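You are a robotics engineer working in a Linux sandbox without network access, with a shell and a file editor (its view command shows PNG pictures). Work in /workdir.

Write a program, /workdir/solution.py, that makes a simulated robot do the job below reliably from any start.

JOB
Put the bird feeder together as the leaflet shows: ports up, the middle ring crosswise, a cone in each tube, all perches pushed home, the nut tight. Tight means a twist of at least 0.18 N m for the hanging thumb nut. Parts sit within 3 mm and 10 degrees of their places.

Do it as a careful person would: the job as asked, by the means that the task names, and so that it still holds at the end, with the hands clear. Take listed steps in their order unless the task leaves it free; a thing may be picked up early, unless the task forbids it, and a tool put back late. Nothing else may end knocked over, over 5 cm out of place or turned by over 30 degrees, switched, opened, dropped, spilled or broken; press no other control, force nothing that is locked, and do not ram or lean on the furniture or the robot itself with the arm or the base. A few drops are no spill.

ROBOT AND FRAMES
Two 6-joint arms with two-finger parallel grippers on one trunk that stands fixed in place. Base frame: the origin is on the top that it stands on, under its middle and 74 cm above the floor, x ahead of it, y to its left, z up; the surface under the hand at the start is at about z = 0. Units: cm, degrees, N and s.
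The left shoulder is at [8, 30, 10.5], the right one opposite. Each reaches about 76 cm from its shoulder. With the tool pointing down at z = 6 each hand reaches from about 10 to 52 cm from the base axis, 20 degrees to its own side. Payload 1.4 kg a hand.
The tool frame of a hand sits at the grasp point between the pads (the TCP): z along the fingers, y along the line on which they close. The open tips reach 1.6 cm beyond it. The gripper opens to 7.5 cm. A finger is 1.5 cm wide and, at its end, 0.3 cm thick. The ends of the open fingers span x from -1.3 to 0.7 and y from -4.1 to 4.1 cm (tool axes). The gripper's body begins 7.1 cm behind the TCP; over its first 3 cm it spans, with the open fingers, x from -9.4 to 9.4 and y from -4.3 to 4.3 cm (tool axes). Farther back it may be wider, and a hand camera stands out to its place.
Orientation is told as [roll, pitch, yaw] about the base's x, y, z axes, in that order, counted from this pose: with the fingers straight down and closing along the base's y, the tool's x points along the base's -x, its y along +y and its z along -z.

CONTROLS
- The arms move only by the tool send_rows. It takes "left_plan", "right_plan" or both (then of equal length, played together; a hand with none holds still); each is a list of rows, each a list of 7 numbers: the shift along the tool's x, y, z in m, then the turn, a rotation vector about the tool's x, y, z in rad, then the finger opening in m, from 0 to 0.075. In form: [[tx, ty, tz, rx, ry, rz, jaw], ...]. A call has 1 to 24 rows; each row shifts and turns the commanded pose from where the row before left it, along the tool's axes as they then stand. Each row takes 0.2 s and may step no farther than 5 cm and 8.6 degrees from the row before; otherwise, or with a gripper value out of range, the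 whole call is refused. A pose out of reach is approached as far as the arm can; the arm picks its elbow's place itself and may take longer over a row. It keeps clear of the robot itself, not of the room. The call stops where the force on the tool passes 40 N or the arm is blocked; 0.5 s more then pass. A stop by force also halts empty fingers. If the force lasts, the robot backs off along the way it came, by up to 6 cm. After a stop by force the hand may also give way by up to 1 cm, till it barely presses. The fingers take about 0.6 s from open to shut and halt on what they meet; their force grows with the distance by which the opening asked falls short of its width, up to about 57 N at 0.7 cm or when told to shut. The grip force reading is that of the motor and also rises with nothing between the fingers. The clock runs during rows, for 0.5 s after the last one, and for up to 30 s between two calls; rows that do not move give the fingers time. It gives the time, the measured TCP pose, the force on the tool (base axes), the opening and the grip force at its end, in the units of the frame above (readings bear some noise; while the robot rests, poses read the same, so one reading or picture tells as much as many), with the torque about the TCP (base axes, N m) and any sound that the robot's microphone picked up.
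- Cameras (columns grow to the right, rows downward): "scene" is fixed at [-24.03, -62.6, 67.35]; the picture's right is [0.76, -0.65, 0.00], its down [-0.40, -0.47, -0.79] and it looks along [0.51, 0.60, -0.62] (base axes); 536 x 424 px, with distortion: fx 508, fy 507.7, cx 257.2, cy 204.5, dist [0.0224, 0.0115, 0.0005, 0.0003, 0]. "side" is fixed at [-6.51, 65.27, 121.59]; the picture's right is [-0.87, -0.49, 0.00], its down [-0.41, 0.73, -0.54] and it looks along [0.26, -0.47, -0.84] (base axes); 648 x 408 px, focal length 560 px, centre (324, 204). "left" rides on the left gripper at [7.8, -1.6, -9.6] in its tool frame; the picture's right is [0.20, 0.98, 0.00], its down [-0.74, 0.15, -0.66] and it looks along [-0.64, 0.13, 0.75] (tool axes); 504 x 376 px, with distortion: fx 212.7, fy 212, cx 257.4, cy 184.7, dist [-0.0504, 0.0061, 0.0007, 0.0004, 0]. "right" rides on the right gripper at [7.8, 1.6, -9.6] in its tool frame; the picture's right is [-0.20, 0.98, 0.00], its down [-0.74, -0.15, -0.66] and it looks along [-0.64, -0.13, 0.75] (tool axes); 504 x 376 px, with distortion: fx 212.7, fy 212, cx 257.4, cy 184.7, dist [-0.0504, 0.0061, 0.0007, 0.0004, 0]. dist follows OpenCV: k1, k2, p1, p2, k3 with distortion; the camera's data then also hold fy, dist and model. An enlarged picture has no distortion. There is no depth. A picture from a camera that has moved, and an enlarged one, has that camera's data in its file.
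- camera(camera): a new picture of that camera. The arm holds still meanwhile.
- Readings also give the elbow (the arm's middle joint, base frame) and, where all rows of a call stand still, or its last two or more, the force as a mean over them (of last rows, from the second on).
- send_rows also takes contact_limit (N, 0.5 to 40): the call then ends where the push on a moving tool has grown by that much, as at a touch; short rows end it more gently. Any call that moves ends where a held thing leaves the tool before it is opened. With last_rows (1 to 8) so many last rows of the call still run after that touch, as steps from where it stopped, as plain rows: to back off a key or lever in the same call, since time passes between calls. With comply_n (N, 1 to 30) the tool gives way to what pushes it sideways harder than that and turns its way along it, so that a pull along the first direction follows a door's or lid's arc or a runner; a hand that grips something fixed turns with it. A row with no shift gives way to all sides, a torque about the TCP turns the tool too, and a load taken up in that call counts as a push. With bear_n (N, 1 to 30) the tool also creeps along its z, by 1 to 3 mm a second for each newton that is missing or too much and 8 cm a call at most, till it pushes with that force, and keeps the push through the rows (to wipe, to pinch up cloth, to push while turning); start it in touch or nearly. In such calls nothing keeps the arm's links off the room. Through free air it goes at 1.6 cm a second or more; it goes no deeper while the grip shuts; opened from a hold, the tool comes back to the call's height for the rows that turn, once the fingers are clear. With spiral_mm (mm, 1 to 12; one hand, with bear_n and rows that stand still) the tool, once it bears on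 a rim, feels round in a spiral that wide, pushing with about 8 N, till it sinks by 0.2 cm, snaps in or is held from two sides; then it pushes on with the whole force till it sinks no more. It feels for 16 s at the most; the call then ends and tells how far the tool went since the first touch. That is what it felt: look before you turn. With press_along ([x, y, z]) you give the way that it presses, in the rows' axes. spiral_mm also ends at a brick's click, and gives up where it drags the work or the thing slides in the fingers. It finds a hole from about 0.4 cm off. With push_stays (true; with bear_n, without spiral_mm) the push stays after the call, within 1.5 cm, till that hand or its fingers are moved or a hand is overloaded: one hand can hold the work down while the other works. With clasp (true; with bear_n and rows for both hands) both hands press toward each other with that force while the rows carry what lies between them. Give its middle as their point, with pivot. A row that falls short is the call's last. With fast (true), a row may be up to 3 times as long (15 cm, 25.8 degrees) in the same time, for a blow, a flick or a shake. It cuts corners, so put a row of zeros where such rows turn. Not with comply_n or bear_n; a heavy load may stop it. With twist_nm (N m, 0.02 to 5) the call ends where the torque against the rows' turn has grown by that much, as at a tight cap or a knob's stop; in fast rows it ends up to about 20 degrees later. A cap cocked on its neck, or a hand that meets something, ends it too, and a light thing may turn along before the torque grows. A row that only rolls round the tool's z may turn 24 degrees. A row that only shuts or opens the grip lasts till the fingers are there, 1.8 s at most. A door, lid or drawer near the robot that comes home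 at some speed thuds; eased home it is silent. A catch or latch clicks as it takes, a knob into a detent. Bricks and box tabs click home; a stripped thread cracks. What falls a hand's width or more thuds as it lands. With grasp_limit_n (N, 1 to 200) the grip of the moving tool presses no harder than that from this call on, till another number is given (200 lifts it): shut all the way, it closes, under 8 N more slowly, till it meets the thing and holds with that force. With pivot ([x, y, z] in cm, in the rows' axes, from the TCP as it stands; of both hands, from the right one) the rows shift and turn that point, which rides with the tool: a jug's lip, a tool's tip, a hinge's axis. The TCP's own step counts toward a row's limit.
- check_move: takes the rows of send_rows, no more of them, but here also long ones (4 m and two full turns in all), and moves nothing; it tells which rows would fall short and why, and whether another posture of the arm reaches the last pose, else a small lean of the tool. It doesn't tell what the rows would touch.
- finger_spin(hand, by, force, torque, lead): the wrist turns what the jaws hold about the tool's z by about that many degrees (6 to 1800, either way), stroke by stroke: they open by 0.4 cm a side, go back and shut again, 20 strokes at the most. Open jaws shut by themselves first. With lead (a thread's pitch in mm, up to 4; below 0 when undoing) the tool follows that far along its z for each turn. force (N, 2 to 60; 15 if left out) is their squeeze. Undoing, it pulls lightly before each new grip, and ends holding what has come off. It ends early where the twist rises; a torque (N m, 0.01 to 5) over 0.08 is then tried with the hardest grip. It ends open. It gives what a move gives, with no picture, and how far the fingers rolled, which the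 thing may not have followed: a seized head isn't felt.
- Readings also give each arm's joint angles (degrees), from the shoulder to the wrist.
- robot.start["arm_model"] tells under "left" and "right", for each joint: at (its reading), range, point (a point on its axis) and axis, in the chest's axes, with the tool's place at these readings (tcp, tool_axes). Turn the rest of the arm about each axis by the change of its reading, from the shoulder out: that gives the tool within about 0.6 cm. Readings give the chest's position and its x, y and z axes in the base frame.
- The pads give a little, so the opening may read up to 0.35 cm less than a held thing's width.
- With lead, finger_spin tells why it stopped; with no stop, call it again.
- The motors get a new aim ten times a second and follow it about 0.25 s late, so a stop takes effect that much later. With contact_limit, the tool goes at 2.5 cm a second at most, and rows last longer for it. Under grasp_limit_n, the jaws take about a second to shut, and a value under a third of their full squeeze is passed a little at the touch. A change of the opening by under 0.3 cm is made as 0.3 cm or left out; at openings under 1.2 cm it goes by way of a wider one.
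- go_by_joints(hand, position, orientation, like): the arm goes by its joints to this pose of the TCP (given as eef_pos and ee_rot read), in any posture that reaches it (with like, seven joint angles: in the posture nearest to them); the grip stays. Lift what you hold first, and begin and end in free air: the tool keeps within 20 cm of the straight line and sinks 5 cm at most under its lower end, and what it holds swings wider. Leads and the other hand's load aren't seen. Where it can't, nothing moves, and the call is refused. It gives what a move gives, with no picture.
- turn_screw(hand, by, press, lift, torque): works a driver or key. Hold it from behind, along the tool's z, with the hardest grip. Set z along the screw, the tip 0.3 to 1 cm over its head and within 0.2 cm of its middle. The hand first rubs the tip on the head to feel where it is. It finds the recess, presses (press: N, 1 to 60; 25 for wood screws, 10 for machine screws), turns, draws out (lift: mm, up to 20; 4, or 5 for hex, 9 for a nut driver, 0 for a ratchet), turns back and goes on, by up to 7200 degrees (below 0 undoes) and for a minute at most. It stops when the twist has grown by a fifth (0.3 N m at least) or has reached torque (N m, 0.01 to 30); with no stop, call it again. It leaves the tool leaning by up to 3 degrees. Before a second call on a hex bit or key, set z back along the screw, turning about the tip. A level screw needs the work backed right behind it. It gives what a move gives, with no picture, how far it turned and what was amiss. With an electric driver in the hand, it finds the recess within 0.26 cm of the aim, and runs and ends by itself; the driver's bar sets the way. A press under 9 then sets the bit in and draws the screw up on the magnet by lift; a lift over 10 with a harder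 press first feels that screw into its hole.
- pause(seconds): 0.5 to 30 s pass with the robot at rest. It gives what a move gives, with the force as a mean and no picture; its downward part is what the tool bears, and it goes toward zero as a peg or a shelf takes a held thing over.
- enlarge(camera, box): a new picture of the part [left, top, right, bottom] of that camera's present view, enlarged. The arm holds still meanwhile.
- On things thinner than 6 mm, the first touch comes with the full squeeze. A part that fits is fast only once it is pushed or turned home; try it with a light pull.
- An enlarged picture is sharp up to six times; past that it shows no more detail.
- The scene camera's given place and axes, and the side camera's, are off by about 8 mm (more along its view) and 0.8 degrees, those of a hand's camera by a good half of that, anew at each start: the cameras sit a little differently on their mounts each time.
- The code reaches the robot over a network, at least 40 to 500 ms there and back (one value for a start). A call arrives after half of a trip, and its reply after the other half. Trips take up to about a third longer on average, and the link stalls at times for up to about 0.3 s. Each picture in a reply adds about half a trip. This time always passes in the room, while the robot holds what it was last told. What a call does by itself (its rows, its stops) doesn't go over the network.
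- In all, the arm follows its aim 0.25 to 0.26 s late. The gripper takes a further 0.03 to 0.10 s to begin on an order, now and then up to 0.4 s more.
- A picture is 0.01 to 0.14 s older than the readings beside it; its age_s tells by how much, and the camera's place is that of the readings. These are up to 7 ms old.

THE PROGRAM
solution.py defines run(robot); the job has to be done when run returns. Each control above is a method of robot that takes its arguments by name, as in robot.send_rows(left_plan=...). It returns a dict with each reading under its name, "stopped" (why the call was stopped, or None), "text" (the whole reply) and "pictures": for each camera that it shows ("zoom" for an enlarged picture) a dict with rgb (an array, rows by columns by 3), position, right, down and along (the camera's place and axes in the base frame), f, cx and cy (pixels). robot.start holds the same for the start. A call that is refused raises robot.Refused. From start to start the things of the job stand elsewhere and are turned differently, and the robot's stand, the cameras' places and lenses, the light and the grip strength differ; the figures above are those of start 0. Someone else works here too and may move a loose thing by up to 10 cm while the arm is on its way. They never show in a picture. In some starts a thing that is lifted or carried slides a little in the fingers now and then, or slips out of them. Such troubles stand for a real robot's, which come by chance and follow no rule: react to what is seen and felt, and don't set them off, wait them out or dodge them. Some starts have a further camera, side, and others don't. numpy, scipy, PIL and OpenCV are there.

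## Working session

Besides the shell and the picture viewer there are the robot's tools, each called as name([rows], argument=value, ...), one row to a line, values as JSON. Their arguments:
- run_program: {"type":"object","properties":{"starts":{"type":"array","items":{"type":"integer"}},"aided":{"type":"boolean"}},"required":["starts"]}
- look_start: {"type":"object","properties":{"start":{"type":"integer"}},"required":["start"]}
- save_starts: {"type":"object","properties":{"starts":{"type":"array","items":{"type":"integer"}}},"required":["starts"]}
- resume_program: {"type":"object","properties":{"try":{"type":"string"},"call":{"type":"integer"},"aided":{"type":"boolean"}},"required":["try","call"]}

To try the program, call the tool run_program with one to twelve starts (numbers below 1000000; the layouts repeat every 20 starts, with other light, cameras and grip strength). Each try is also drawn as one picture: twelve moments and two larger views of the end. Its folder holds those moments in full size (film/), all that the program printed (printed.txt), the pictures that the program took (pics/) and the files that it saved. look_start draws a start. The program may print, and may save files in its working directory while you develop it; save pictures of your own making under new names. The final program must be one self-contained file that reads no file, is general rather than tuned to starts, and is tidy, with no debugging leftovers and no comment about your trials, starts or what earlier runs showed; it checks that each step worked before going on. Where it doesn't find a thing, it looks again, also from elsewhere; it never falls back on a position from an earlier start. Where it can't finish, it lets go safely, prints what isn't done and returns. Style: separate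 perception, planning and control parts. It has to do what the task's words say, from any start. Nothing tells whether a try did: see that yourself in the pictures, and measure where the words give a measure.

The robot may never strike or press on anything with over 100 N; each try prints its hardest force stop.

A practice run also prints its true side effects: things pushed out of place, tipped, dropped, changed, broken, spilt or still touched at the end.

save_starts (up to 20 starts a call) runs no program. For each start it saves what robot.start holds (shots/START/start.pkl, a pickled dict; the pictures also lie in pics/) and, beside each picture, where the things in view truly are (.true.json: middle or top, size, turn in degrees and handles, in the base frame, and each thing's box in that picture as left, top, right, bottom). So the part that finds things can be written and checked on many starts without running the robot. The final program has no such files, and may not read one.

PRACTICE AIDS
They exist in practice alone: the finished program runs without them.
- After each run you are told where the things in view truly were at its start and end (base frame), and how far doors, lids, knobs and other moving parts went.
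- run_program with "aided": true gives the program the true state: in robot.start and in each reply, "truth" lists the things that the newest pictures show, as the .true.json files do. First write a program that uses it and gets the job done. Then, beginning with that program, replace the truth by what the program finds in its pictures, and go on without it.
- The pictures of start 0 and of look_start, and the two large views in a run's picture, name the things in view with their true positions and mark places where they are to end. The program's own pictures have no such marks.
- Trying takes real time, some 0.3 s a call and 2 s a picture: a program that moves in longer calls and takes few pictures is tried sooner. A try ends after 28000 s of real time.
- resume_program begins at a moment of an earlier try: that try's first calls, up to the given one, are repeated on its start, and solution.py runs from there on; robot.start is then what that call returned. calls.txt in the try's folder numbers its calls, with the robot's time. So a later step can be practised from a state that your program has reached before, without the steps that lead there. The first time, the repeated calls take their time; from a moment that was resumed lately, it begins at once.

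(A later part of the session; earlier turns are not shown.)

```bash
cd /workdir; cat src/50_space.py src/55_plan.py src/60_arm.py
```

```text
# ======================================================================================
# Planning: free space and paths
# ======================================================================================

def balls(points, radius):
    return np.c_[np.reshape(points, (-1, 3)), np.full(np.size(points) // 3, radius)]


FINGER_BALLS = balls(np.r_[FINGERS[1].marks[::5], FINGERS[1].sample(30)], 0.15)
HAND_BALLS = np.r_[
    balls(np.linspace((-8.9, -3.8, -6.7), (-8.9, 3.8, -6.7), 13), 0.5),
    balls(list(itertools.product((-7.9, -4.4, -0.9), (-2.8, 0, 2.8), [-8.0])), 1.8),
    balls(np.linspace((-4.4, 0, -11), (-4.4, 0, -18), 3), 3.4),
    balls([(-8, 0, -10.5)], 1.8)]


class Body:
    """An arm in one posture, as balls."""

    def __init__(self, arm, q, opening):
        self.tool, (foot, shoulder, elbow, wrist, cross, _), axes = arm.chain.links(q)
        camera = arm.mount[:3, 3]
        finger = FINGER_BALLS + [0, opening / 2, 0, 0]
        self.hand = np.r_[finger, finger * [1, -1, 1, 1], HAND_BALLS, balls(camera, 1.6),
                          balls(np.linspace((-1, 0, -11.7), camera, 6), 0.7)]
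        self.hand[:, :3] = transform(self.tool, self.hand[:, :3])
        motor = cross + 0.5 * ((cross - wrist) @ axes[4]) * axes[4]
        self.hand = np.r_[self.hand, balls([motor, wrist], 4.4)]
        self.upper = np.r_[balls([foot - 2 * Z, shoulder], 5.8),
                           balls(np.linspace(shoulder, elbow, 10), 4.0)]
        self.fore = np.r_[balls(elbow, 6.0), balls(np.linspace(elbow + 3 * Z, wrist, 8)[:-1], 4.4)]
        self.all = np.r_[self.hand, self.fore, self.upper]


def gap_between(first, second):
    return (cdist(first[:, :3], second[:, :3]) - first[:, 3:] - second[:, 3]).min()


TRUNK_BALLS = np.r_[balls(np.linspace((0, 0, 8), (0, 0, 60), 20), 3), balls((0, 0, 2), 6.5)]
LEVERS = np.array([45, 45, 40, 28, 22, 13])     # about how far a joint moves the hand, per radian
FAR = 5.0


class Space:
    """The room that one arm has among the things, and beside the other arm in the given postures."""

    def __init__(self, arm, scene, without=(), partner=None):
        self.arm, self.scene = arm, scene
        things = [part for part in scene.parts
                  if not any(part.rides_on(thing) for thing in (arm, *without))]
        self.things = cKDTree(np.concatenate([scene.fixtures] + [part.points for part in things]))
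        other = arm.partner
        self.robot = np.concatenate([TRUNK_BALLS] + [Body(other, q, other.width).all
                                                     for q in ([other.q] if partner is None else partner)])
        held = [part for part in scene.parts if part.carrier is arm and part not in without]
        self.load = transform(inverse(arm.place), scene.points_of(arm if held else scene))

    def gap(self, spheres):
        """How far the balls are from all things, up to FAR."""
        return self.things.query(spheres[:, :3], distance_upper_bound=2 * FAR + 1)[0] - spheres[:, 3]

    def clearance(self, q, opening=None):
        body = Body(self.arm, q, self.arm.width if opening is None else opening)
        hand = np.r_[body.hand, balls(transform(body.tool, self.load[::3]), 0.1)]
        moving = np.r_[hand, body.fore]
        floor = moving[:, 2] - moving[:, 3] - self.scene.level(moving) + 0.3
        return min(FAR, floor.min(), self.gap(np.r_[moving, body.upper[5:]]).min(),
                   gap_between(hand, body.upper), gap_between(moving[::-1][::2], self.robot) - 1)

    def passable(self, start, goal, needs):
        """Whether the way by the joints keeps the clearance that needs(q) asks for."""
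        way, gone = max(norm((goal - start) * LEVERS), 1e-6), 0
        while gone < way:
            q = start + (goal - start) * gone / way
            spare = self.clearance(q) - needs(q)
            if spare < 0:
                return False
            gone += 0.6 + 0.8 * spare
        return self.clearance(goal) >= needs(goal)

    def route(self, start, goal, margin=1.8):
        """Joint waypoints of a free way to the goal, or None. Grows a tree from either end."""
        ends = [(q, self.clearance(q) - 0.3) for q in (start, goal)]

        def needs(q):
            return min(margin, *(gap + 0.1 * norm((q - end) * LEVERS) for end, gap in ends))

        if self.passable(start, goal, needs):
            return [goal]
        chain, chance = self.arm.chain, np.random.default_rng(0)
        trees = [[[start]], [[goal]]]
        for attempt in range(600):
            spot = start + (goal - start) * chance.random()
            spot += chance.normal(size=6) * chance.uniform(2, 8 + attempt / 15) / LEVERS
            spot, met = np.clip(spot, chain.low + 0.05, chain.high - 0.05), []
            if self.clearance(spot) < needs(spot):
                continue
            for tree in trees:
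                branch = min(tree, key=lambda way: norm((way[-1] - spot) * LEVERS))
                if self.passable(branch[-1], spot, needs):
                    tree.append(branch + [spot])
                    met.append(branch)
            if len(met) == 2:
                return self.shortened(met[0] + [spot] + met[1][::-1], needs)
        return None

    def shortened(self, way, needs):
        if len(way) == 1:
            return []
        last = next(k for k in range(len(way) - 1, 0, -1)
                    if k == 1 or self.passable(way[0], way[k], needs))
        return [way[last]] + self.shortened(way[last:], needs)

    def comfort(self, tool, opening=None, clearance=0.0):
        """From 0 to 1, how far a pose is from joint limits and from touching; 0 if it won't do."""
        q = self.arm.chain.reach(tool)
        if q is None:
            return 0
        room = self.clearance(q, opening) - clearance
        ease = min(self.arm.chain.margin(q), np.degrees(q[2]) - 25)
        return 0 if room < 0 else min(0.4 + 0.5 * room, 1) * np.clip(0.3 + ease / 25, 0.1, 1)


# ======================================================================================
# Planning: where to look from, how to grasp, where to work
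# ======================================================================================

SIGHT = np.array([1.8, 0, 3.0])         # the camera has a free view through this point of the tool
HOVER = shift(4.5 * Z)
CHANCE = np.random.default_rng(0)


def aimed(arm, target, distance, tilts, roll):
    """A random pose of the hand from which its camera looks at the target."""
    eye = arm.camera[:3, 3]
    return (hand_pose(target, CHANCE.uniform(0, 360), CHANCE.uniform(*tilts))
            @ turn(X, CHANCE.uniform(-roll, roll))
            @ shift(-eye - CHANCE.uniform(*distance) * unit(SIGHT - eye)))


def detail(view, points):
    """From 0 to 1, how well a view shows each of these points of the table."""
    rays = view.eye - points
    free = read_pixels(view.free, view.project(points)[None])[0] * (-rays @ view.pose[:3, 2] > 1)
    return free * np.minimum(1, np.maximum(unit(rays)[:, 2], points[:, 2] > 8) * 900 / np.sum(rays ** 2, 1))


def survey_postures(space, points, count, tilts=(-25, 30), clearance=3.5):
    """Postures whose views between them show the points several times over."""
    arm, options = space.arm, []
    for _ in range(6000):
        tool = aimed(arm, CHANCE.choice(points), (23, 34), tilts, 30)
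        if len(options) < 10 * count + 20 and space.comfort(tool, clearance=clearance) > 0.45:
            options.append((arm.chain.reach(tool), detail(arm.prospect(tool), points)))
    wanted, chosen = np.ones(len(points)), []
    while options and len(chosen) < count:
        q, shown = options.pop(np.argmax([wanted @ shown for _, shown in options]))
        wanted *= 1 - 0.5 * shown
        chosen.append(q)
    return chosen


def tour(start, postures):
    """The postures in an order that keeps the way short."""
    order, left = [start], list(postures)
    while left:
        order.append(left.pop(np.argmin([norm((q - order[-1]) * LEVERS) for q in left])))
    return order[1:]


def grasp_at(point, azimuth, tilt):
    """The hand with its finger tips either side of the point."""
    return hand_pose(point, azimuth, tilt) @ shift((-np.clip(tilt / 75, -0.5, 0.56), 0, -1.58))


def opening_for(kind):
    return min(OPEN, kind.width + 1.8)


def ease_of(space, tool, opening):
    """How comfortable it is to come down to a pose from above."""
    ease = space.comfort(tool, opening, 0.25)
    return ease and min(ease, *(space.comfort(shift(height * Z) @ tool, opening, 0.25)
                                for height in (1.5, 3, HOVER[2, 3])))


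def socket_pose(side, depth):
    """A perch that is so deep in a ring's socket (side 0 or 180), in the ring's frame."""
    return turn(Z, side) @ shift((SOCKET_MOUTH - depth, 0, SOCKET_HEIGHT)) @ turn(Y, 90)


def meeting(scene, ring, perch, side):
    """Poses of the ring and of the perch in its socket's mouth that suit both arms, or None."""
    holder, pusher = ring.carrier, perch.carrier
    spaces = [Space(arm, scene, without=[arm.partner], partner=[]) for arm in (holder, pusher)]
    between = (holder.chain.points[0] + pusher.chain.points[0]) / 2
    mouth = socket_pose(side, 0)
    across = heading((inverse(ring.pose @ mouth))[:3, 1]) - heading(inverse(perch.pose)[:3, 2])
    options = []
    for attempt in range(40000):
        if len(options) > 30 - attempt / 1000:
            break
        spot = between + CHANCE.uniform((10, -22, 2), (38, 22, 32))
        held = hand_pose(spot, heading(spot - holder.chain.points[0]) + CHANCE.uniform(-70, 70),
                         CHANCE.uniform(0, 90)) @ turn(Z, CHANCE.uniform(-150, 150))
        seat = mouth @ turn(Z, across + CHANCE.choice((0, 180)))
        pushing = [held @ ring.pose @ seat @ shift(-depth * Z) @ inverse(perch.pose) for depth in (2, -3)]
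        postures = pusher.chain.reach(pushing[0], 18), holder.chain.reach(held, 18)
        if any(q is None for q in postures):
            continue
        gap = gap_between(Body(pusher, postures[0], pusher.width).all,
                          Body(holder, postures[1], holder.width).all)
        ease = min(spaces[0].comfort(held, clearance=4), *(spaces[1].comfort(tool, clearance=4) for tool in pushing))
        if gap > 0.8 and ease:
            options.append((ease - 0.02 * spot[2], held @ ring.pose, seat, gap))
    print("   meeting", attempt, len(options), options and max(options, key=lambda option: option[0])[::3])  # DEV
    return max(options, key=lambda option: option[0])[1:3] if options else None


def lookout(space, points, distance, liking=lambda eye: 1, blinds=()):
    """A posture from which the camera sees all the points, the present one if that will do."""
    arm, options = space.arm, []
    for attempt in range(8000):
        tool = aimed(arm, CHANCE.choice(points), distance, (0, 80), 25) if attempt else arm.goal
        tool = tool @ turn(Z, CHANCE.uniform(-40, 40) * bool(attempt))
        view = arm.prospect(tool)
        merit = liking(view.eye)
        if (merit > 0.2 and view.shows(view.project(points), 15).all() and arm.chain.reach(tool) is not None
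                and unhidden(points, view, [*view.blinds, *blinds]).all()):
            merit *= min(0.6, space.comfort(tool, OPEN, 2.5)) * (1 if attempt else 1.5)
            if merit:
                options.append((merit, arm.chain.reach(tool)))
        if len(options) > 25:
            break
    print("   lookout", arm.name, attempt, len(options), options and max(option[0] for option in options))  # DEV
    return max(options, key=lambda option: option[0])[1] if options else None


def top_grasps(part):
    """(liking, pose of the hand) for taking a part from above."""
    axis = part.place[:3, 2]
    if part.kind is PERCH:
        return [(1 - abs(tilt + 12) / 100, grasp_at(part.middle + end * axis - 0.6 * Z, heading(end * axis), tilt))
                for end in (0.5, -0.5) for tilt in (0, -10, -20)]
    foot, yaw = part.place[:3, 3], heading(part.place[:3, 0])
    if part.kind is RING:
        return [(1 - (abs(tilt) + abs(aside)) / 100, grasp_at(foot + 0.5 * Z, yaw + side + aside, tilt))
                for side in (0, 180) for aside in (0, 15, -15, 30, -30) for tilt in (0, 10, -10, 20)]
    return [(1 - abs(tilt) / 150, grasp_at(foot + part.kind.grip * Z, azimuth, tilt))
            for azimuth in range(0, 360, 15) for tilt in (0, 15, 30)]


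def threading_ways(scene, part, seat, yaws):
    """(ease, arm, grasp, yaw of the part) for bringing a part down the rod to that height."""
    kind, ways = part.kind, []
    for arm in scene.arms:
        space = Space(arm, scene, without=[part, scene.base], partner=[])
        for tilt, azimuth in itertools.product(kind.tilts, range(-120, 121, 6)):
            spots = [scene.base.place[:3, 3] + (height + kind.grip) * Z
                     for height in np.linspace(seat, ROD_TOP + 2.5, 4)]
            ease = min(space.comfort(grasp_at(spot, azimuth, tilt), OPEN, 0.6) for spot in spots)
            for yaw in yaws or [azimuth]:
                aside = wrapped(azimuth - yaw, 180)
                if ease and abs(aside) < 58:
                    grasp = grasp_at(kind.grip * Z, aside, tilt)
                    ways.append((ease * (1 - abs(aside) / 400), arm, grasp, azimuth - aside))
    return sorted(ways, key=lambda way: -way[0])


def same_grasps(kind, place, grasp):
    """The poses of the hand that give this grasp of a part, which looks the same from some sides."""
    return [place @ turn(Z, angle) @ grasp for angle in range(0, 360, max(kind.period, 10))]


def staging_place(scene, part, taker, grasp):
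    """Where a held part can be set down so that an arm can take it up with that grasp, or None."""
    giver, opening = part.carrier, opening_for(part.kind)
    spaces = [Space(arm, scene, without=[part], partner=[]) for arm in (giver, taker)]
    outline = transform(inverse(part.place), scene.points_of(part))[::5]
    corners, options = np.concatenate(scene.trays), []
    for attempt in range(20000):
        if len(options) > 25 - attempt / 800:
            break
        spot = np.r_[CHANCE.uniform(corners.min(0) - 3, corners.max(0) + 3), 0]
        spot[2] = scene.level(spot[None])[0]
        azimuth = heading(spot - taker.chain.points[0]) + CHANCE.uniform(-60, 60)
        place = shift(spot) @ turn(Z, azimuth - heading(grasp[:3, 2]))
        room = min(FAR, spaces[0].gap(balls(transform(place, outline), 0)).min())
        ease = room > 1.5 and ease_of(spaces[1], place @ grasp, opening)
        if ease:
            turned = [place @ turn(Z, angle) for angle in range(0, 360, max(part.kind.period, 60))]
            options += [max(((ease * room * ease_of(spaces[0], way @ inverse(part.pose), opening), way)
                             for way in turned), key=lambda option: option[0])]
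            options = [option for option in options if option[0]]
    print("   staging", attempt, len(options), options and max(option[0] for option in options))  # DEV
    return max(options, key=lambda option: option[0])[1] if options else None


# ======================================================================================
# Control: the arms
# ======================================================================================

MAX_ROWS = 24
FRICTION_LAG = np.radians([0.1, 0.1, 0.07, 0.25, 0.28, 0.3])
COMPLIANCE = 0.01 / np.array([350, 380, 380, 20, 20, 20])      # radians for each N cm
PACE = np.array([40, 40, 35, 30, 25, 25])                       # cm of way that a radian counts for


def eased(count):
    """Fractions of a move that start and end gently."""
    t = np.arange(1, count + 1) / count
    return t if count < 4 else 0.5 * t + 0.25 * (1 - np.cos(np.pi * t))


def play(paths, rest=0, **options):
    """Leads each arm through its true joint angles, then rests; returns why they stopped, or None."""
    aims = {arm: arm.aims_for(path, 3 if options.get("fast") else 1) for arm, path in paths.items()}
    count = max(map(len, aims.values())) - 1 + rest
    aims = {arm: poses + poses[-1:] * (count + 1 - len(poses)) for arm, poses in aims.items()}
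    lead = next(iter(aims))
    for first in range(0, count, MAX_ROWS):
        legs = {arm: poses[first:first + MAX_ROWS + 1] for arm, poses in aims.items()}
        plans = {arm.name + "_plan": arm.rows_for(leg) for arm, leg in legs.items()}
        reply = lead.robot.send_rows(**plans, **options)
        lead.read(reply)
        lead.partner.read(reply)
        stop = reply["stopped"] or ("out of reach" if "out of reach" in reply["text"] else None)
        for arm, leg in legs.items():
            arm.aim = leg[-1]
            if stop:
                arm.halted(leg, reply["text"])
        DEV.move(lead, plans, options, reply)  # DEV
        if stop:
            return stop
    return None


class Arm:
    """Moves one arm in true poses, by way of what its motors have to read for them."""

    def __init__(self, robot, name):
        start = robot.start
        self.robot, self.name = robot, name
        self.motors = Chain(start["arm_model"][name], start["chest position"])
        self.chain = Chain(start["arm_model"][name], start["chest position"])
        self.offsets = np.zeros(6)
        self.partner = None
        self.read(start)
        self.aim = self.told            # the commanded pose, as the motors tell poses
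        self.home = self.q_goal = self.q
        self.lead = np.zeros(6)         # how far the command runs ahead, against friction
        self.strain = np.zeros(6)       # and how far beyond that, to exert a force
        self.jaw = OPEN
        self.lens = View(start["pictures"][name])
        self.camera = self.mount = inverse(self.told) @ self.lens.pose

    def read(self, reply):
        angles = Rotation.from_euler("xyz", reply[self.name + "_ee_rot"], degrees=True)
        self.told = make_pose(angles.as_matrix(), reply[self.name + "_eef_pos"]) @ FINGERS_DOWN
        self.q_told = np.radians(reply[self.name + "_joint angles"])[JOINTS]
        self.q_told = self.joints_for(self.told)
        self.width = reply[self.name + "_gripper_width"]
        self.force = np.array(reply.get(self.name + "_mean force", reply[self.name + "_force"]))
        self.torque = np.array(reply[self.name + "_wrist_torque"])

    def joints_for(self, told):
        q = self.motors.solve(told, self.q_told)
        return self.q_told if q is None else q

    def true_joints(self, q_told):
        return q_told + self.offsets + self.motors.sag(q_told)

    def told_for(self, q):
        return self.motors.forward(q - self.offsets - self.motors.sag(q - self.offsets))

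    @property
    def q(self):
        return self.true_joints(self.q_told)

    @property
    def place(self):
        return self.chain.forward(self.q)

    @property
    def goal(self):
        return self.chain.forward(self.q_goal)

    def adopt(self, offsets, camera, foot):
        """Takes on a calibration."""
        self.q_goal = self.q_goal + offsets - self.offsets
        self.offsets, self.camera = offsets, camera
        self.chain.low, self.chain.high = self.motors.low + offsets, self.motors.high + offsets
        self.chain.move(shift(foot))

    def prospect(self, tool, opening=OPEN):
        """The view, without a picture of its own, that the camera would have from that pose."""
        view = copy.copy(self.lens)
        view.pose, view.blinds = tool @ self.camera, hand_shapes(tool, opening)
        return view

    def look(self, points=None):
        """A picture of the hand's camera, enlarged to frame the points if there are any."""
        if points is None:
            reply = self.robot.camera(camera=self.name)
            view = View(reply["pictures"][self.name])
        else:
            box = self.prospect(self.place).frame(points)
            reply = self.robot.enlarge(camera=self.name, box=box)
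            view = View(reply["pictures"]["zoom"])
        view.q, view.hand, view.width = self.q_told, self.name, self.width
        self.locate(view)
        view.blinds += hand_shapes(self.partner.place, self.partner.width)
        DEV.view(self, view, reply)  # DEV
        return view

    def locate(self, view):
        tool = self.chain.forward(self.true_joints(view.q))
        view.pose, view.blinds = tool @ self.camera, hand_shapes(tool, view.width)

    def aims_for(self, path, stride):
        """The commanded poses, from the present one on, that lead through the joint angles."""
        aims, before = [self.aim], self.q
        for q in path:
            share = np.clip((q - before) / np.radians(0.1), -1, 1)
            self.lead = self.lead * (1 - np.abs(share)) + FRICTION_LAG * share
            self.q_goal = before = q
            step = difference(self.told_for(q + self.lead + self.strain), aims[-1])
            pieces = int(max(norm(step[:3]) / 4.8, norm(step[3:]) / np.radians(8.3)) / stride) + 1
            aims += [nudged(aims[-1], step * (k + 1) / pieces) for k in range(pieces)]
        return aims

    def rows_for(self, aims):
        steps = [inverse(a) @ b for a, b in zip(aims, aims[1:])]
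        return [np.r_[step[:3, 3] / 100, rotation_vector(step[:3, :3]), self.jaw / 100].round(9).tolist()
                for step in steps]

    def halted(self, leg, text):
        """Finds the commanded pose again after a stop on the way through these aims."""
        self.aim, self.q_goal = self.told, self.q
        self.lead = self.strain = np.zeros(6)
        if "on the row's line" in text:
            line = [nudged(a, t * difference(b, a)) for a, b in zip(leg, leg[1:])
                    for t in np.linspace(0, 1, 20)]
            self.aim = min(line, key=lambda aim: norm(difference(aim, self.told) / doubt(1, 10)))

    def sweep(self, waypoints, speed=22, rest=1):
        """Goes by the joints through the waypoints, at about that many cm a second."""
        path, q = [], self.q_goal
        for goal in waypoints:
            way = np.abs((goal - q) * PACE).max()
            path += [q + (goal - q) * t for t in eased(int(way / (0.2 * speed)) + 1)]
            q = goal
        return play({self: path}, rest)

    def path_through(self, poses):
        q, path = self.q_goal, []
        for pose in poses:
            solved = self.chain.solve(pose, q)
            q = q if solved is None else solved
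            path.append(q)
        return path

    def line(self, goal, speed=8, rest=0, **options):
        """Goes straight to a pose, at about that many cm a second."""
        start, step = self.goal, difference(goal, self.goal)
        count = int(max(norm(step[:3]), 20 * norm(step[3:])) / (0.2 * speed)) + 1
        return play({self: self.path_through(nudged(start, step * t) for t in eased(count))}, rest, **options)

    def trim(self):
        """After a move through free air: learns from how far the arm has ended off its goal."""
        miss = difference(self.told, self.told_for(self.q_goal))
        self.aim = nudged(self.aim, miss * np.repeat([0.4, 0.2], 3))
        return norm(miss[:3])

    def settle(self, goal, within=0.15, tries=3):
        """Goes straight to a pose in free air, and again while it ends too far off."""
        for _ in range(tries):
            if self.line(goal, 6) or self.trim() < within:
                break

    def exert(self, force, point):
        """From the next move on, the hand pushes with that force at that point."""
        rider = shift(transform(inverse(self.goal), point))
        self.strain = COMPLIANCE * (force @ self.chain.jacobian(self.q_goal, rider)[1][:3])

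    def set_jaw(self, opening, **options):
        self.jaw = min(OPEN, opening)
        return play({self: []}, 1, **options)
```

```bash
cd /workdir; cat src/70_work.py src/80_job.py; cat dev/offline.py dev/fits.py dev/pics.py dev/state.py
```

```text
# ======================================================================================
# Control: looking round and handling things
# ======================================================================================

class Trouble(Exception):
    """A step didn't work out."""


IN_HAND = doubt([0.3, 0.1, 0.3], [3, 6, 5])
RESTING = doubt([0.5, 0.5, 0.02], [0.2, 0.2, 6])


class Bench:
    """The two arms, what they know of the room, and the ways in which they keep that up to date."""

    def __init__(self, robot):
        self.robot = robot
        self.arms = left, right = Arm(robot, "left"), Arm(robot, "right")
        left.partner, right.partner = right, left
        self.scene = None
        DEV.arms = self.arms  # DEV

    def go(self, arm, q, margin=2.5):
        """Takes the arm to a posture through free air."""
        other = arm.partner
        if q is None:
            raise Trouble(f"no fitting posture for the {arm.name} arm")
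        if gap_between(Body(arm, q, OPEN).all, Body(other, other.q, other.width).all) < 1:
            self.go(other, other.home)
        way = Space(arm, self.scene).route(arm.q_goal, q, margin)
        if way is None:
            raise Trouble(f"no free way for the {arm.name} arm")
        if arm.sweep(way):
            raise Trouble(f"the {arm.name} arm was stopped on its way")
        arm.trim()

    def look_round(self, postures):
        """Views from those of each arm's postures that it can get to."""
        views = []
        for arm, wanted in postures.items():
            for q in tour(arm.q, wanted) + [arm.home]:
                space = Space(arm, self.scene)
                way = space.route(arm.q_goal, q, 3.5) if space.clearance(q) > 1 else None
                if way and not arm.sweep(way, 28, 2):
                    views.append(arm.look())
        return views

    def table_points(self, arm):
        """Points of the table on this arm's side of the base."""
        points, foot = TABLE[::12, ::12].reshape(-1, 3) + Z, arm.chain.points[0]
        aside = (points[:, 1] - self.scene.base.place[1, 3]) * np.sign(foot[1])
        return points[(aside > -8) & (aside < 52) & (points[:, 0] > 12) & (points[:, 0] < 52)
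                      & (norm(points - foot, axis=1) < 56)]

    def survey(self):
        """Looks all over the table, calibrates the arms by it, and finds what stands there."""
        fixed = [View(picture) for name, picture in self.robot.start["pictures"].items()
                 if name in ("scene", "side")]
        views = [arm.look() for arm in self.arms]
        for arm, view in zip(self.arms, views):
            arm.lens.free = view.free
        dish = spot_dish(fixed + views)
        scene = self.scene = Scene(self.arms, Part(BASE, shift(dish)))
        front = max(arm.place[0, 3] for arm in self.arms) + 13
        scene.fixtures = np.r_[(front, 0, 15) + lattice(Y, Z / 4, 70, 2),
                               (35, 0, 3.5) + lattice(X / 3, Y, 70, 2),
                               dish + Shape(lathe([(7, 0), (7, ROD_TOP), (0, ROD_TOP)])).sample(600)]
        rod = dish + np.outer((10, 18, 25), Z)
        spaces = [Space(arm, scene) for arm in self.arms]
        views += self.look_round({space.arm: survey_postures(space, self.table_points(space.arm), 12)
                                  + survey_postures(space, rod, 3, (40, 65)) for space in spaces})
        pairs = match_views(views)
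        for arm, calibration in zip(self.arms, calibrate_arms(self.arms, views, pairs)):
            arm.adopt(*calibration)
        self.reframe(np.eye(4), views)
        leaning = find_base(views, spot_dish(views)).pose
        scene.base.pose = shift(leaning[:3, 3] * (1, 1, 0))
        self.reframe(scene.base.pose @ turn(Z, heading(leaning[:3, 0])) @ inverse(leaning), views)
        scene.trays = find_trays(views)
        for kind in LOOSE_KINDS:
            if kind is TUBE:
                spots = TABLE[::24, ::24].reshape(-1, 3)
                guesses = seek(kind, views, scene, spots[scene.inside_trays(spots) > -1], 3.2, kind.count + 2)
            else:
                guesses = seek(kind, views, scene, colour_spots(kind, views)[:kind.count + 8], 1, kind.count + 2)
            print("  ", kind.name, " ".join("%.2f(%.1f %.1f %.2f)" % (g.support, *g.pose[:3, 3]) for g in guesses))  # DEV
            scene.parts += [Part(kind, guess.pose) for guess in guesses[:kind.count]]
        middles = np.array([part.middle for part in scene.parts])
        rise = middles[:, 2] - scene.level(middles) - [transform(p.kind.rests[0], p.kind.middle)[2] for p in scene.parts]
        slope = np.linalg.lstsq(np.c_[middles[:, :2], np.ones(len(rise))], rise, rcond=None)[0]
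        print("level", np.degrees(slope[:2]), slope[2], rise - np.c_[middles[:, :2], np.ones(len(rise))] @ slope)  # DEV
        change = nudged(np.eye(4), np.array([0, 0, -slope[2], -slope[1], slope[0], 0]))
        self.reframe(change, views)
        for part in scene.parts:
            part.pose = scene.rested(part.kind, change @ part.pose)
        leaflet = find_leaflet(triangulate(views, pairs))
        scene.fixtures = np.r_[leaflet, scene.tray_points()]

    def reframe(self, change, views):
        for arm in self.arms:
            arm.chain.move(change)
            for view in views:
                if view.hand == arm.name:
                    arm.locate(view)

    def see_lying(self, arm, part):
        """Corrects the place of a part that lies before the arm's camera."""
        view = arm.look(part.middle + (part.points - part.middle) * (1 + 1.5 / part.kind.span))
        offsets = lattice(X, Y, 1.2, 0.12)
        scores = scan(part.kind.shape, part.place, [view], offsets, 0.08)
        guess = Guess(part.kind.shape, shift(offsets[scores.argmax()]) @ part.place, RESTING)
        fit([guess], [view], 0.1)
        print("   lying", part.kind.name, difference(guess.pose, part.place) / doubt(1, 1), round(guess.support, 2))  # DEV
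        part.pose = guess.pose

    def see_held(self, part):
        """Corrects the place of a part in the fingers."""
        arm = part.carrier
        view = arm.look(part.middle + (part.points - part.middle) * (1 + 0.5 / part.kind.span))
        offsets = lattice(arm.place[:3, 0], arm.place[:3, 2], 0.8, 0.1)
        scores = scan(part.kind.shape, part.place, [view], offsets, 0.07) * (1 - 0.3 * np.sum(offsets ** 2, 1))
        guess = Guess(part.kind.shape, shift(offsets[scores.argmax()]) @ part.place, IN_HAND, arm.place[:3, :3])
        fit([guess], [view], 0.1)
        print("   held", part.kind.name, difference(inverse(arm.place) @ guess.pose, part.pose) / doubt(1, 1), round(guess.support, 2), arm.width)  # DEV
        part.pose = inverse(arm.place) @ guess.pose

    def take(self, arm, part, tool):
        """Picks a part up with the hand in that pose."""
        grasp = inverse(part.place) @ tool
        arm.jaw = OPEN
        self.go(arm, arm.chain.reach(HOVER @ tool))
        self.see_lying(arm, part)
        tool = part.place @ grasp
        arm.jaw = opening_for(part.kind)
        arm.line(HOVER @ tool, rest=1)
        arm.settle(tool, 0.12)
        arm.set_jaw(0, grasp_limit_n=part.kind.squeeze)
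        part.pose, part.carrier = inverse(arm.place) @ part.place, arm
        part.pose = shift(-transform(part.pose, part.kind.middle)[1] * Y) @ part.pose
        arm.line(HOVER @ tool, rest=1)
        self.see_held(part)

    def best_grasp(self, part, tools, arms):
        options = []
        for arm in arms:
            space = Space(arm, self.scene, without=[part], partner=[])
            options += [(ease_of(space, tool, opening_for(part.kind)) * liking, arm, tool) for liking, tool in tools]
        ease, arm, tool = max(options, key=lambda option: option[0])
        if not ease:
            raise Trouble(f"no way to grasp the {part.kind.name}")
        return arm, tool

    def let_go(self, part, way_out):
        """Opens the fingers and takes the hand off by that shift."""
        arm = part.carrier
        part.pose, part.carrier = part.place, None
        arm.set_jaw(opening_for(part.kind))
        arm.line(way_out @ arm.goal)
        arm.jaw = OPEN

    def put(self, part, place):
        """Sets a held part down."""
        arm = part.carrier
        self.go(arm, arm.chain.reach(HOVER @ place @ inverse(part.pose)))
        self.see_held(part)
        arm.line(place @ inverse(part.pose), 5)
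        self.let_go(part, HOVER)
        part.pose = place

    def square_up(self):
        """Finds the base's place, and how its square rod is turned, from several sides."""
        base, views = self.scene.base, []
        marks = transform(base.place, np.outer((0, 12, ROD_TOP), Z))
        for arm in self.arms:
            for aside in (-20, 15):
                wanted = direction(heading(arm.chain.points[0] - marks[0]) + aside)
                q = lookout(Space(arm, self.scene), marks, (24, 32),
                            lambda eye: 1 - angle_between((eye - marks[0]) * (1, 1, 0), wanted) / 60)
                if q is not None:
                    self.go(arm, q)
                    views += [arm.look(base.points), arm.look(transform(base.place, np.outer((15, 25), Z)))]
        guess = Guess(BASE.shape, base.place, doubt([0.5, 0.5, 0.1], [0.3, 0.3, 0.1]))
        fit([guess], views, 0.3)
        guesses = [Guess(BASE.shape, guess.pose @ turn(Z, yaw), doubt(0.1, [0.3, 0.3, 8])) for yaw in range(-45, 45, 15)]
        for guess in guesses:
            fit([guess], views[1::2], 0.12)
        print("   yaw", [(round(heading(g.pose[:3, 0])), round(float(g.support), 2)) for g in guesses])  # DEV
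        base.pose = self.scene.rested(BASE, max(guesses, key=lambda guess: guess.support).pose)


# ======================================================================================
# The job
# ======================================================================================

FLEX = 0.055                            # cm for each N by which two arms bend beyond their readings


class Assembly(Bench):
    """Builds the feeder in the order of the leaflet."""

    def loose(self, kind):
        return [part for part in self.scene.parts if part.kind is kind and not isinstance(part.carrier, Part)]

    def fetch(self, kind, arms):
        """Takes a part of that kind from above."""
        options = []
        for part in self.loose(kind):
            for arm in arms:
                space = Space(arm, self.scene, without=[part], partner=[])
                options += [(ease_of(space, tool, opening_for(kind)) * liking, arm, part, tool)
                            for liking, tool in top_grasps(part)]
        ease, arm, part, tool = max(options, key=lambda option: option[0])
        if not ease:
            raise Trouble(f"no way to grasp the {kind.name}")
        self.take(arm, part, tool)
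        return part

    def sight_socket(self, perch, ring, mouth):
        """The socket's mouth and the perch, as the perch's arm has to reckon them."""
        own = perch.carrier.look(np.r_[perch.points, [ring.middle]])
        other = ring.carrier.look(np.r_[perch.points, ring.points])
        seen_perch, seen_ring = relate(perch, ring, own, other, 2)
        perch.pose = inverse(perch.carrier.place) @ seen_perch.pose
        e = inverse(seen_ring.pose @ mouth) @ perch.place; print("   rel", e[:3, 3], np.degrees(e[:2, 2]))  # DEV
        return seen_ring.pose @ mouth

    def fit_perch(self, ring, side):
        holder, pusher = ring.carrier, ring.carrier.partner
        perch = self.fetch(PERCH, [pusher])
        if perch.pose[0, 2] > 0:
            perch.pose = perch.pose @ shift(PERCH_LENGTH * Z) @ turn(X, 180)
        place, mouth = meeting(self.scene, ring, perch, side)
        holder.set_jaw(0, grasp_limit_n=200)
        self.go(holder, holder.chain.reach(place @ inverse(ring.pose)))
        self.go(pusher, pusher.chain.reach(place @ mouth @ shift(3 * Z) @ inverse(perch.pose)))
        socket = ring.place @ mouth
        for _ in range(8):
            pusher.settle(socket @ shift(0.8 * Z) @ inverse(perch.pose))
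            socket = self.sight_socket(perch, ring, mouth)
            pusher.settle(socket @ shift(0.3 * Z) @ inverse(perch.pose), 0.1)
            pusher.line(socket @ shift(-0.5 * Z) @ inverse(perch.pose), 2)
            tip = (inverse(self.sight_socket(perch, ring, mouth)) @ perch.place)[:3, 3]
            if norm(tip[:2]) < 0.1 and tip[2] < -0.05:
                break
        else:
            raise Trouble("a perch didn't find its socket")
        inward, point = -socket[:3, 2], socket[:3, 3]
        for most in (20, 25, 30):
            for force, depth in ((0.3 * most, 0.6), (0.55 * most, 1), (0.8 * most, 1.4), (most, 1.5),
                                 (0.5 * most, 1.5), (0, 1.5)):
                tool = socket @ shift(-(depth + FLEX * force) * Z) @ inverse(perch.pose)
                pusher.exert(force * inward, point)
                holder.exert(-force * inward, point)
                play({pusher: pusher.path_through([tool]), holder: [holder.q_goal]}, 1)
            if (inverse(self.sight_socket(perch, ring, mouth)) @ perch.place)[2, 3] < 0.12 - SOCKET_DEPTH:
                break
        self.let_go(perch, shift(-3 * pusher.place[:3, 2]))
        perch.pose, perch.carrier = socket_pose(side, SOCKET_DEPTH), ring

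    def regrasp(self, part, ways):
        """Gets the part into a hand in one of the ways that suit the rod; returns its yaw there."""
        if part.carrier is None:
            spaces = {arm: Space(arm, self.scene, without=[part], partner=[]) for arm in self.arms}
            options, tried = [], []
            for ease, arm, grasp, yaw in ways:
                if not any(arm is other and np.allclose(grasp, same) for other, same in tried):
                    tried.append((arm, grasp))
                    options += [(ease * ease_of(spaces[arm], tool, opening_for(part.kind)), arm, tool, grasp, yaw)
                                for tool in same_grasps(part.kind, part.place, grasp)]
            ease, arm, tool, grasp, yaw = max(options, key=lambda option: option[0])
            if ease:
                part.pose = tool @ inverse(grasp)
                self.take(arm, part, tool)
                return yaw
            arm, tool = self.best_grasp(part, top_grasps(part), self.arms)
            self.take(arm, part, tool)
        for ease, arm, grasp, yaw in ways[::8]:
            place = staging_place(self.scene, part, arm, grasp)
            if place is not None:
                self.put(part, place)
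                return self.regrasp(part, ways)
        raise Trouble(f"no room to set the {part.kind.name} down")

    def sight_rod(self, part, target, spot):
        """The target's pose, as the arm that holds the part has to reckon it."""
        arm = part.carrier
        points = np.r_[part.points, [spot, spot - 4 * Z]]
        seen_part, seen_target = relate(part, target, arm.look(points), arm.partner.look(points), 0.3)
        part.pose = inverse(arm.place) @ seen_part.pose
        e = inverse(seen_target.pose) @ part.place; print("   rel", e[:3, 3], np.degrees(e[:2, 2]))  # DEV
        return seen_target.pose

    def thread(self, part, seat, yaw):
        """Brings the held part over the rod's tip and down to that height."""
        arm, watcher, base = part.carrier, part.carrier.partner, self.scene.base

        def holding(foot, height):
            return shift(foot + height * Z) @ turn(Z, yaw) @ inverse(part.pose)

        foot = base.place[:3, 3]
        tools = [holding(foot, height) for height in np.linspace(seat, ROD_TOP + 2.5, 5)]
        space = Space(watcher, self.scene, partner=[arm.chain.reach(tool) for tool in tools])
        across = tools[0][:3, 1]
        self.go(watcher, lookout(space, foot + np.outer((seat, ROD_TOP + 3), Z), (20, 30), lambda eye: (
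            abs(unit(eye - foot - ROD_TOP * Z) @ across) ** 2 * (eye[2] < ROD_TOP + 2))))
        DEV.check(self, "watching")  # DEV
        self.go(arm, arm.chain.reach(holding(foot, ROD_TOP + 2.5)))
        self.see_held(part)
        for height in (0.9, 0.3, -0.6):
            arm.settle(holding(foot, ROD_TOP + height))
            foot = transform(self.sight_rod(part, base, foot + ROD_TOP * Z), ROD_TOP * Z) - ROD_TOP * Z
        arm.line(holding(foot, ROD_TOP - 6), 3, contact_limit=12)
        arm.line(holding(foot, seat + 1.2), 6)
        self.sight_rod(part, base, foot + seat * Z)
        arm.line(holding(foot, seat), 2, contact_limit=12)
        self.sight_rod(part, base, foot + seat * Z)
        self.let_go(part, shift(-6 * arm.place[:3, 2]))
        part.pose, part.carrier = shift(seat * Z) @ turn(Z, yaw - heading(base.place[:3, 0])), base
        watcher.look(part.points)
        print("   TRUE", [(t["name"], t["centre"], t["yaw"], t["tilt"], t["foot_top_z"]) for t in DEV.truth or [] if norm(t["centre"][:2] - foot[:2]) < 3])  # DEV

    def mount(self, part, seat, yaws=()):
        ways = threading_ways(self.scene, part, seat, yaws)
        print("   ways", len(ways), ways[0][0], ways[0][1].name, ways[0][3])  # DEV
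        yaw = self.regrasp(part, ways)
        self.thread(part, seat, yaw)
import glob,pickle,sys,time
def load(upto='99'):
    g={'__name__':'sol'}
    import types
    m=types.ModuleType('sol'); sys.modules['sol']=m
    for f in sorted(glob.glob('/workdir/src/*.py')):
        if f.split('/')[-1][:2]<=upto: exec(compile(open(f).read(),f,'exec'),m.__dict__)
    exec(compile(open('/workdir/dev/devlog.py').read(),'devlog','exec'),m.__dict__)
    return {k:v for k,v in m.__dict__.items() if not k.startswith('__')}
globals().update(load())
np.set_printoptions(precision=2,suppress=True,linewidth=200)
class Obj: pass
def load_run(run):
    if '/' not in run: run=sorted(glob.glob(f'/workdir/runs/{run}*'))[0]
    L=pickle.load(open(run+'/log.pkl','rb')); V=[]
    for d in L['views']:
        v=View.__new__(View); v.__dict__.update(d); v.blinds=[]; v._ridges={}; V.append(v)
        if v.rgb.ndim<3: v.rgb=cv2.imdecode(v.rgb,1)
        for p,w in d.get('hands',[]): v.blinds+=hand_shapes(p,w)
    L['views']=V; A={}
    for d in L['arms']:
        a=Obj(); a.__dict__.update(d)
        for k in('chain','motors'): c=Chain.__new__(Chain); c.__dict__.update(d[k]); setattr(a,k,c)
        A[a.name]=a
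    L['arms']=A
    return L
def sheet(ims,cols,out='/workdir/dev/m.png',labels=None,flip=True):
    h=max(i.shape[0] for i in ims); w=max(i.shape[1] for i in ims); W=np.zeros((h*((len(ims)+cols-1)//cols),w*cols,3),np.uint8)
    for k,i in enumerate(ims):
        W[h*(k//cols):h*(k//cols)+i.shape[0],w*(k%cols):w*(k%cols)+i.shape[1]]=i[::-1,::-1] if flip else i
        if labels: cv2.putText(W,str(labels[k]),(w*(k%cols)+3,h*(k//cols)+13),0,.45,(255,0,0),1,cv2.LINE_AA)
    cv2.imwrite(out,W[...,::-1])

def overlay(view,px,su,scale=1,crop=None):
    im=view.rgb; o=np.zeros(2)
    if crop and len(px):
        c=(px.min(0)+px.max(0))/2; half=max((px.max(0)-px.min(0)).max()/2*1.15,20); o=c-half; scale=crop/(2*half)
        im=cv2.warpAffine(im,np.array([[scale,0,-o[0]*scale],[0,scale,-o[1]*scale]]),(crop,crop),flags=cv2.INTER_CUBIC)
    else: im=cv2.warpAffine(im,np.array([[scale,0,0],[0,scale,0.]]),(int(im.shape[1]*scale),int(im.shape[0]*scale)),flags=cv2.INTER_LINEAR)
    for p,s in zip((px-o)*scale,su): cv2.circle(im,tuple(int(x) for x in p*16),12,(255,255,255) if s>.4 else (255,0,0),-1,cv2.LINE_AA,4)
    return im
def fit_images(rec,V,**k): return [overlay(V[i],px,su,**k) for i,_,px,su in rec['views']]
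def rectify(v,T,a,b,ra,rb,o=np.zeros(3),s=50):
    A,B=np.meshgrid(np.arange(ra[0],ra[1],1/s),np.arange(rb[0],rb[1],1/s))
    im=read_pixels(v.rgb,v.project(transform(T,o+A[...,None]*a+B[...,None]*b))); im=np.uint8(255*(im/255.)**.6)
    for k in range(int(np.ceil(ra[0])),int(ra[1])+1):
        for m in range(int(np.ceil(rb[0])),int(rb[1])+1): cv2.circle(im,(int((k-ra[0])*s),int((m-rb[0])*s)),1,(255,0,0) if k and m else (0,255,0),-1)
        cv2.putText(im,str(k),(int((k-ra[0])*s),10),0,.35,(255,0,0),1)
    for m in range(int(np.ceil(rb[0])),int(rb[1])+1): cv2.putText(im,str(m),(0,int((m-rb[0])*s)),0,.35,(255,0,0),1)
    return im
"fits.py RUN call_from call_to [cols] [size]: the fits made between these calls"
from offline import *
L=load_run(sys.argv[1]); a,b=int(sys.argv[2]),int(sys.argv[3]); size=int(sys.argv[5]) if len(sys.argv)>5 else 380; ims=[];lab=[]
for r in L['fits']:
    if a<=r['call']<=b:
        for i,_,px,su in r['views']:
            if i is not None: v=L['views'][i]; ims.append(overlay(v,px,su,scale=size/v.rgb.shape[1])); lab.append(f"c{v.call} {v.h[0]} {r['tag']} "+' '.join('%.2f'%x for x in r['support']))
print(len(ims)); sheet(ims[:20],int(sys.argv[4]) if len(sys.argv)>4 else 4,labels=lab)
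"pics.py run tag[,tag]|i,j,k|a-b [cols] [scale]: contact sheet (upright)"
from offline import *
V=load_run(glob.glob(f'/workdir/runs/{sys.argv[1]}*')[0])['views']; sel=sys.argv[2].split(','); sc=float(sys.argv[4]) if len(sys.argv)>4 else 1
def want(v):
    for s in sel:
        if s==v.tag or s==str(v.index): return True
        if '-' in s and s[0].isdigit() and int(s.split('-')[0])<=v.index<=int(s.split('-')[1]): return True
W=[v for v in V if want(v)]
sheet([cv2.resize(v.rgb,None,fx=sc,fy=sc,interpolation=cv2.INTER_AREA) for v in W],int(sys.argv[3]) if len(sys.argv)>3 else 3,labels=[f'{v.index} {v.h[0]} {v.tag} c{v.call}' for v in W])
"state.py RUN CALL: appends that checkpoint to solution.py"
import sys,pickle,glob
L=pickle.load(open(glob.glob(f'/workdir/runs/{sys.argv[1]}*')[0]+'/log.pkl','rb')); c=int(sys.argv[2])
open('/workdir/solution.py','a').write(f'\nSTATE=({c},"{L["checks"][c][1]}")\n'); print(L['checks'][c][0],len(L['checks'][c][1]))
```

View /workdir/runs/017_start0/film.png

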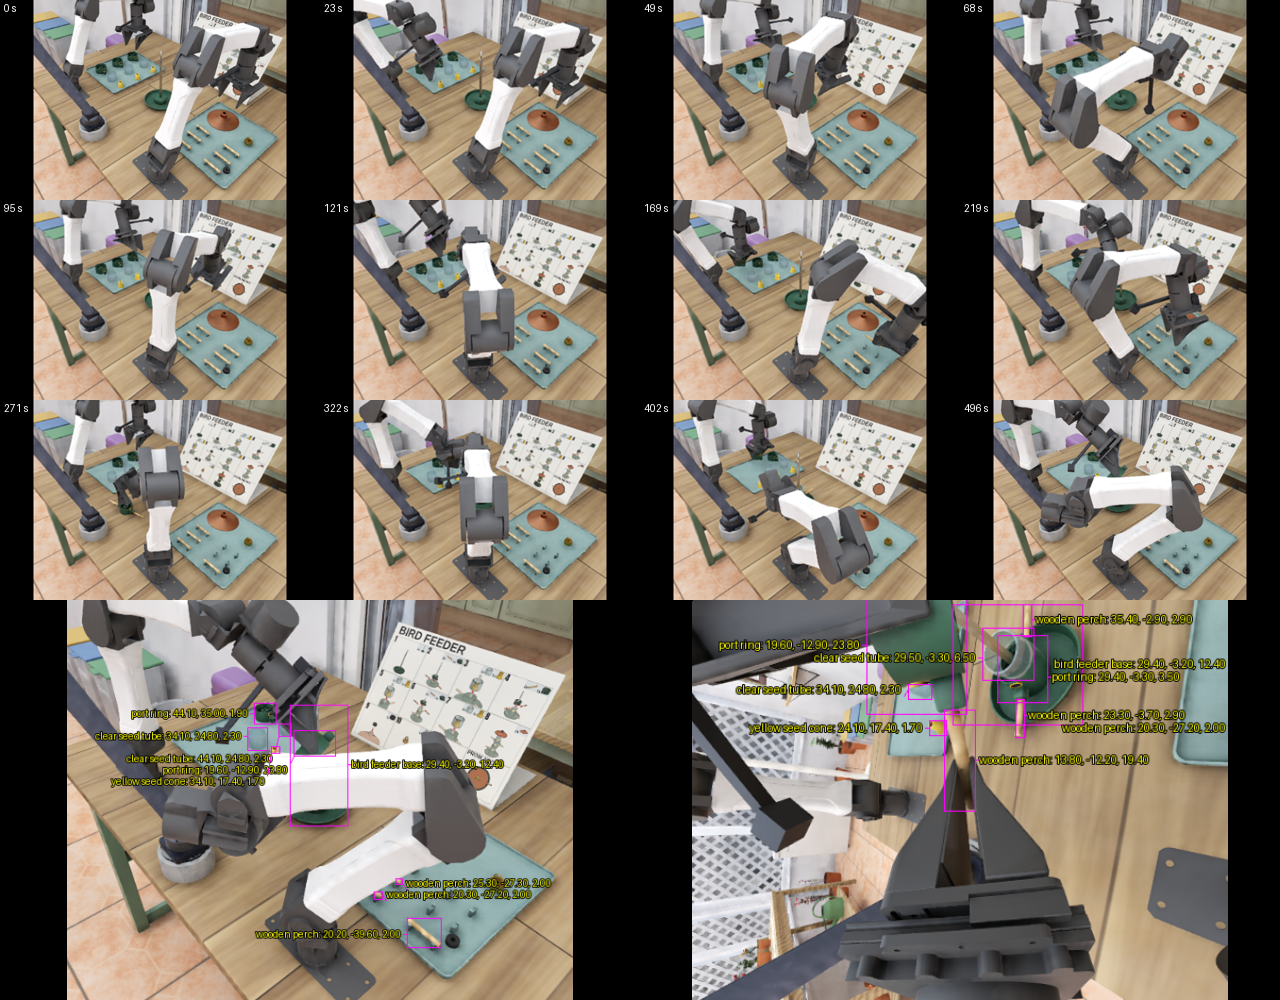

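```bash
cd /workdir/dev; python3 fits.py 017 280 300 4 380
```

```text
6
```

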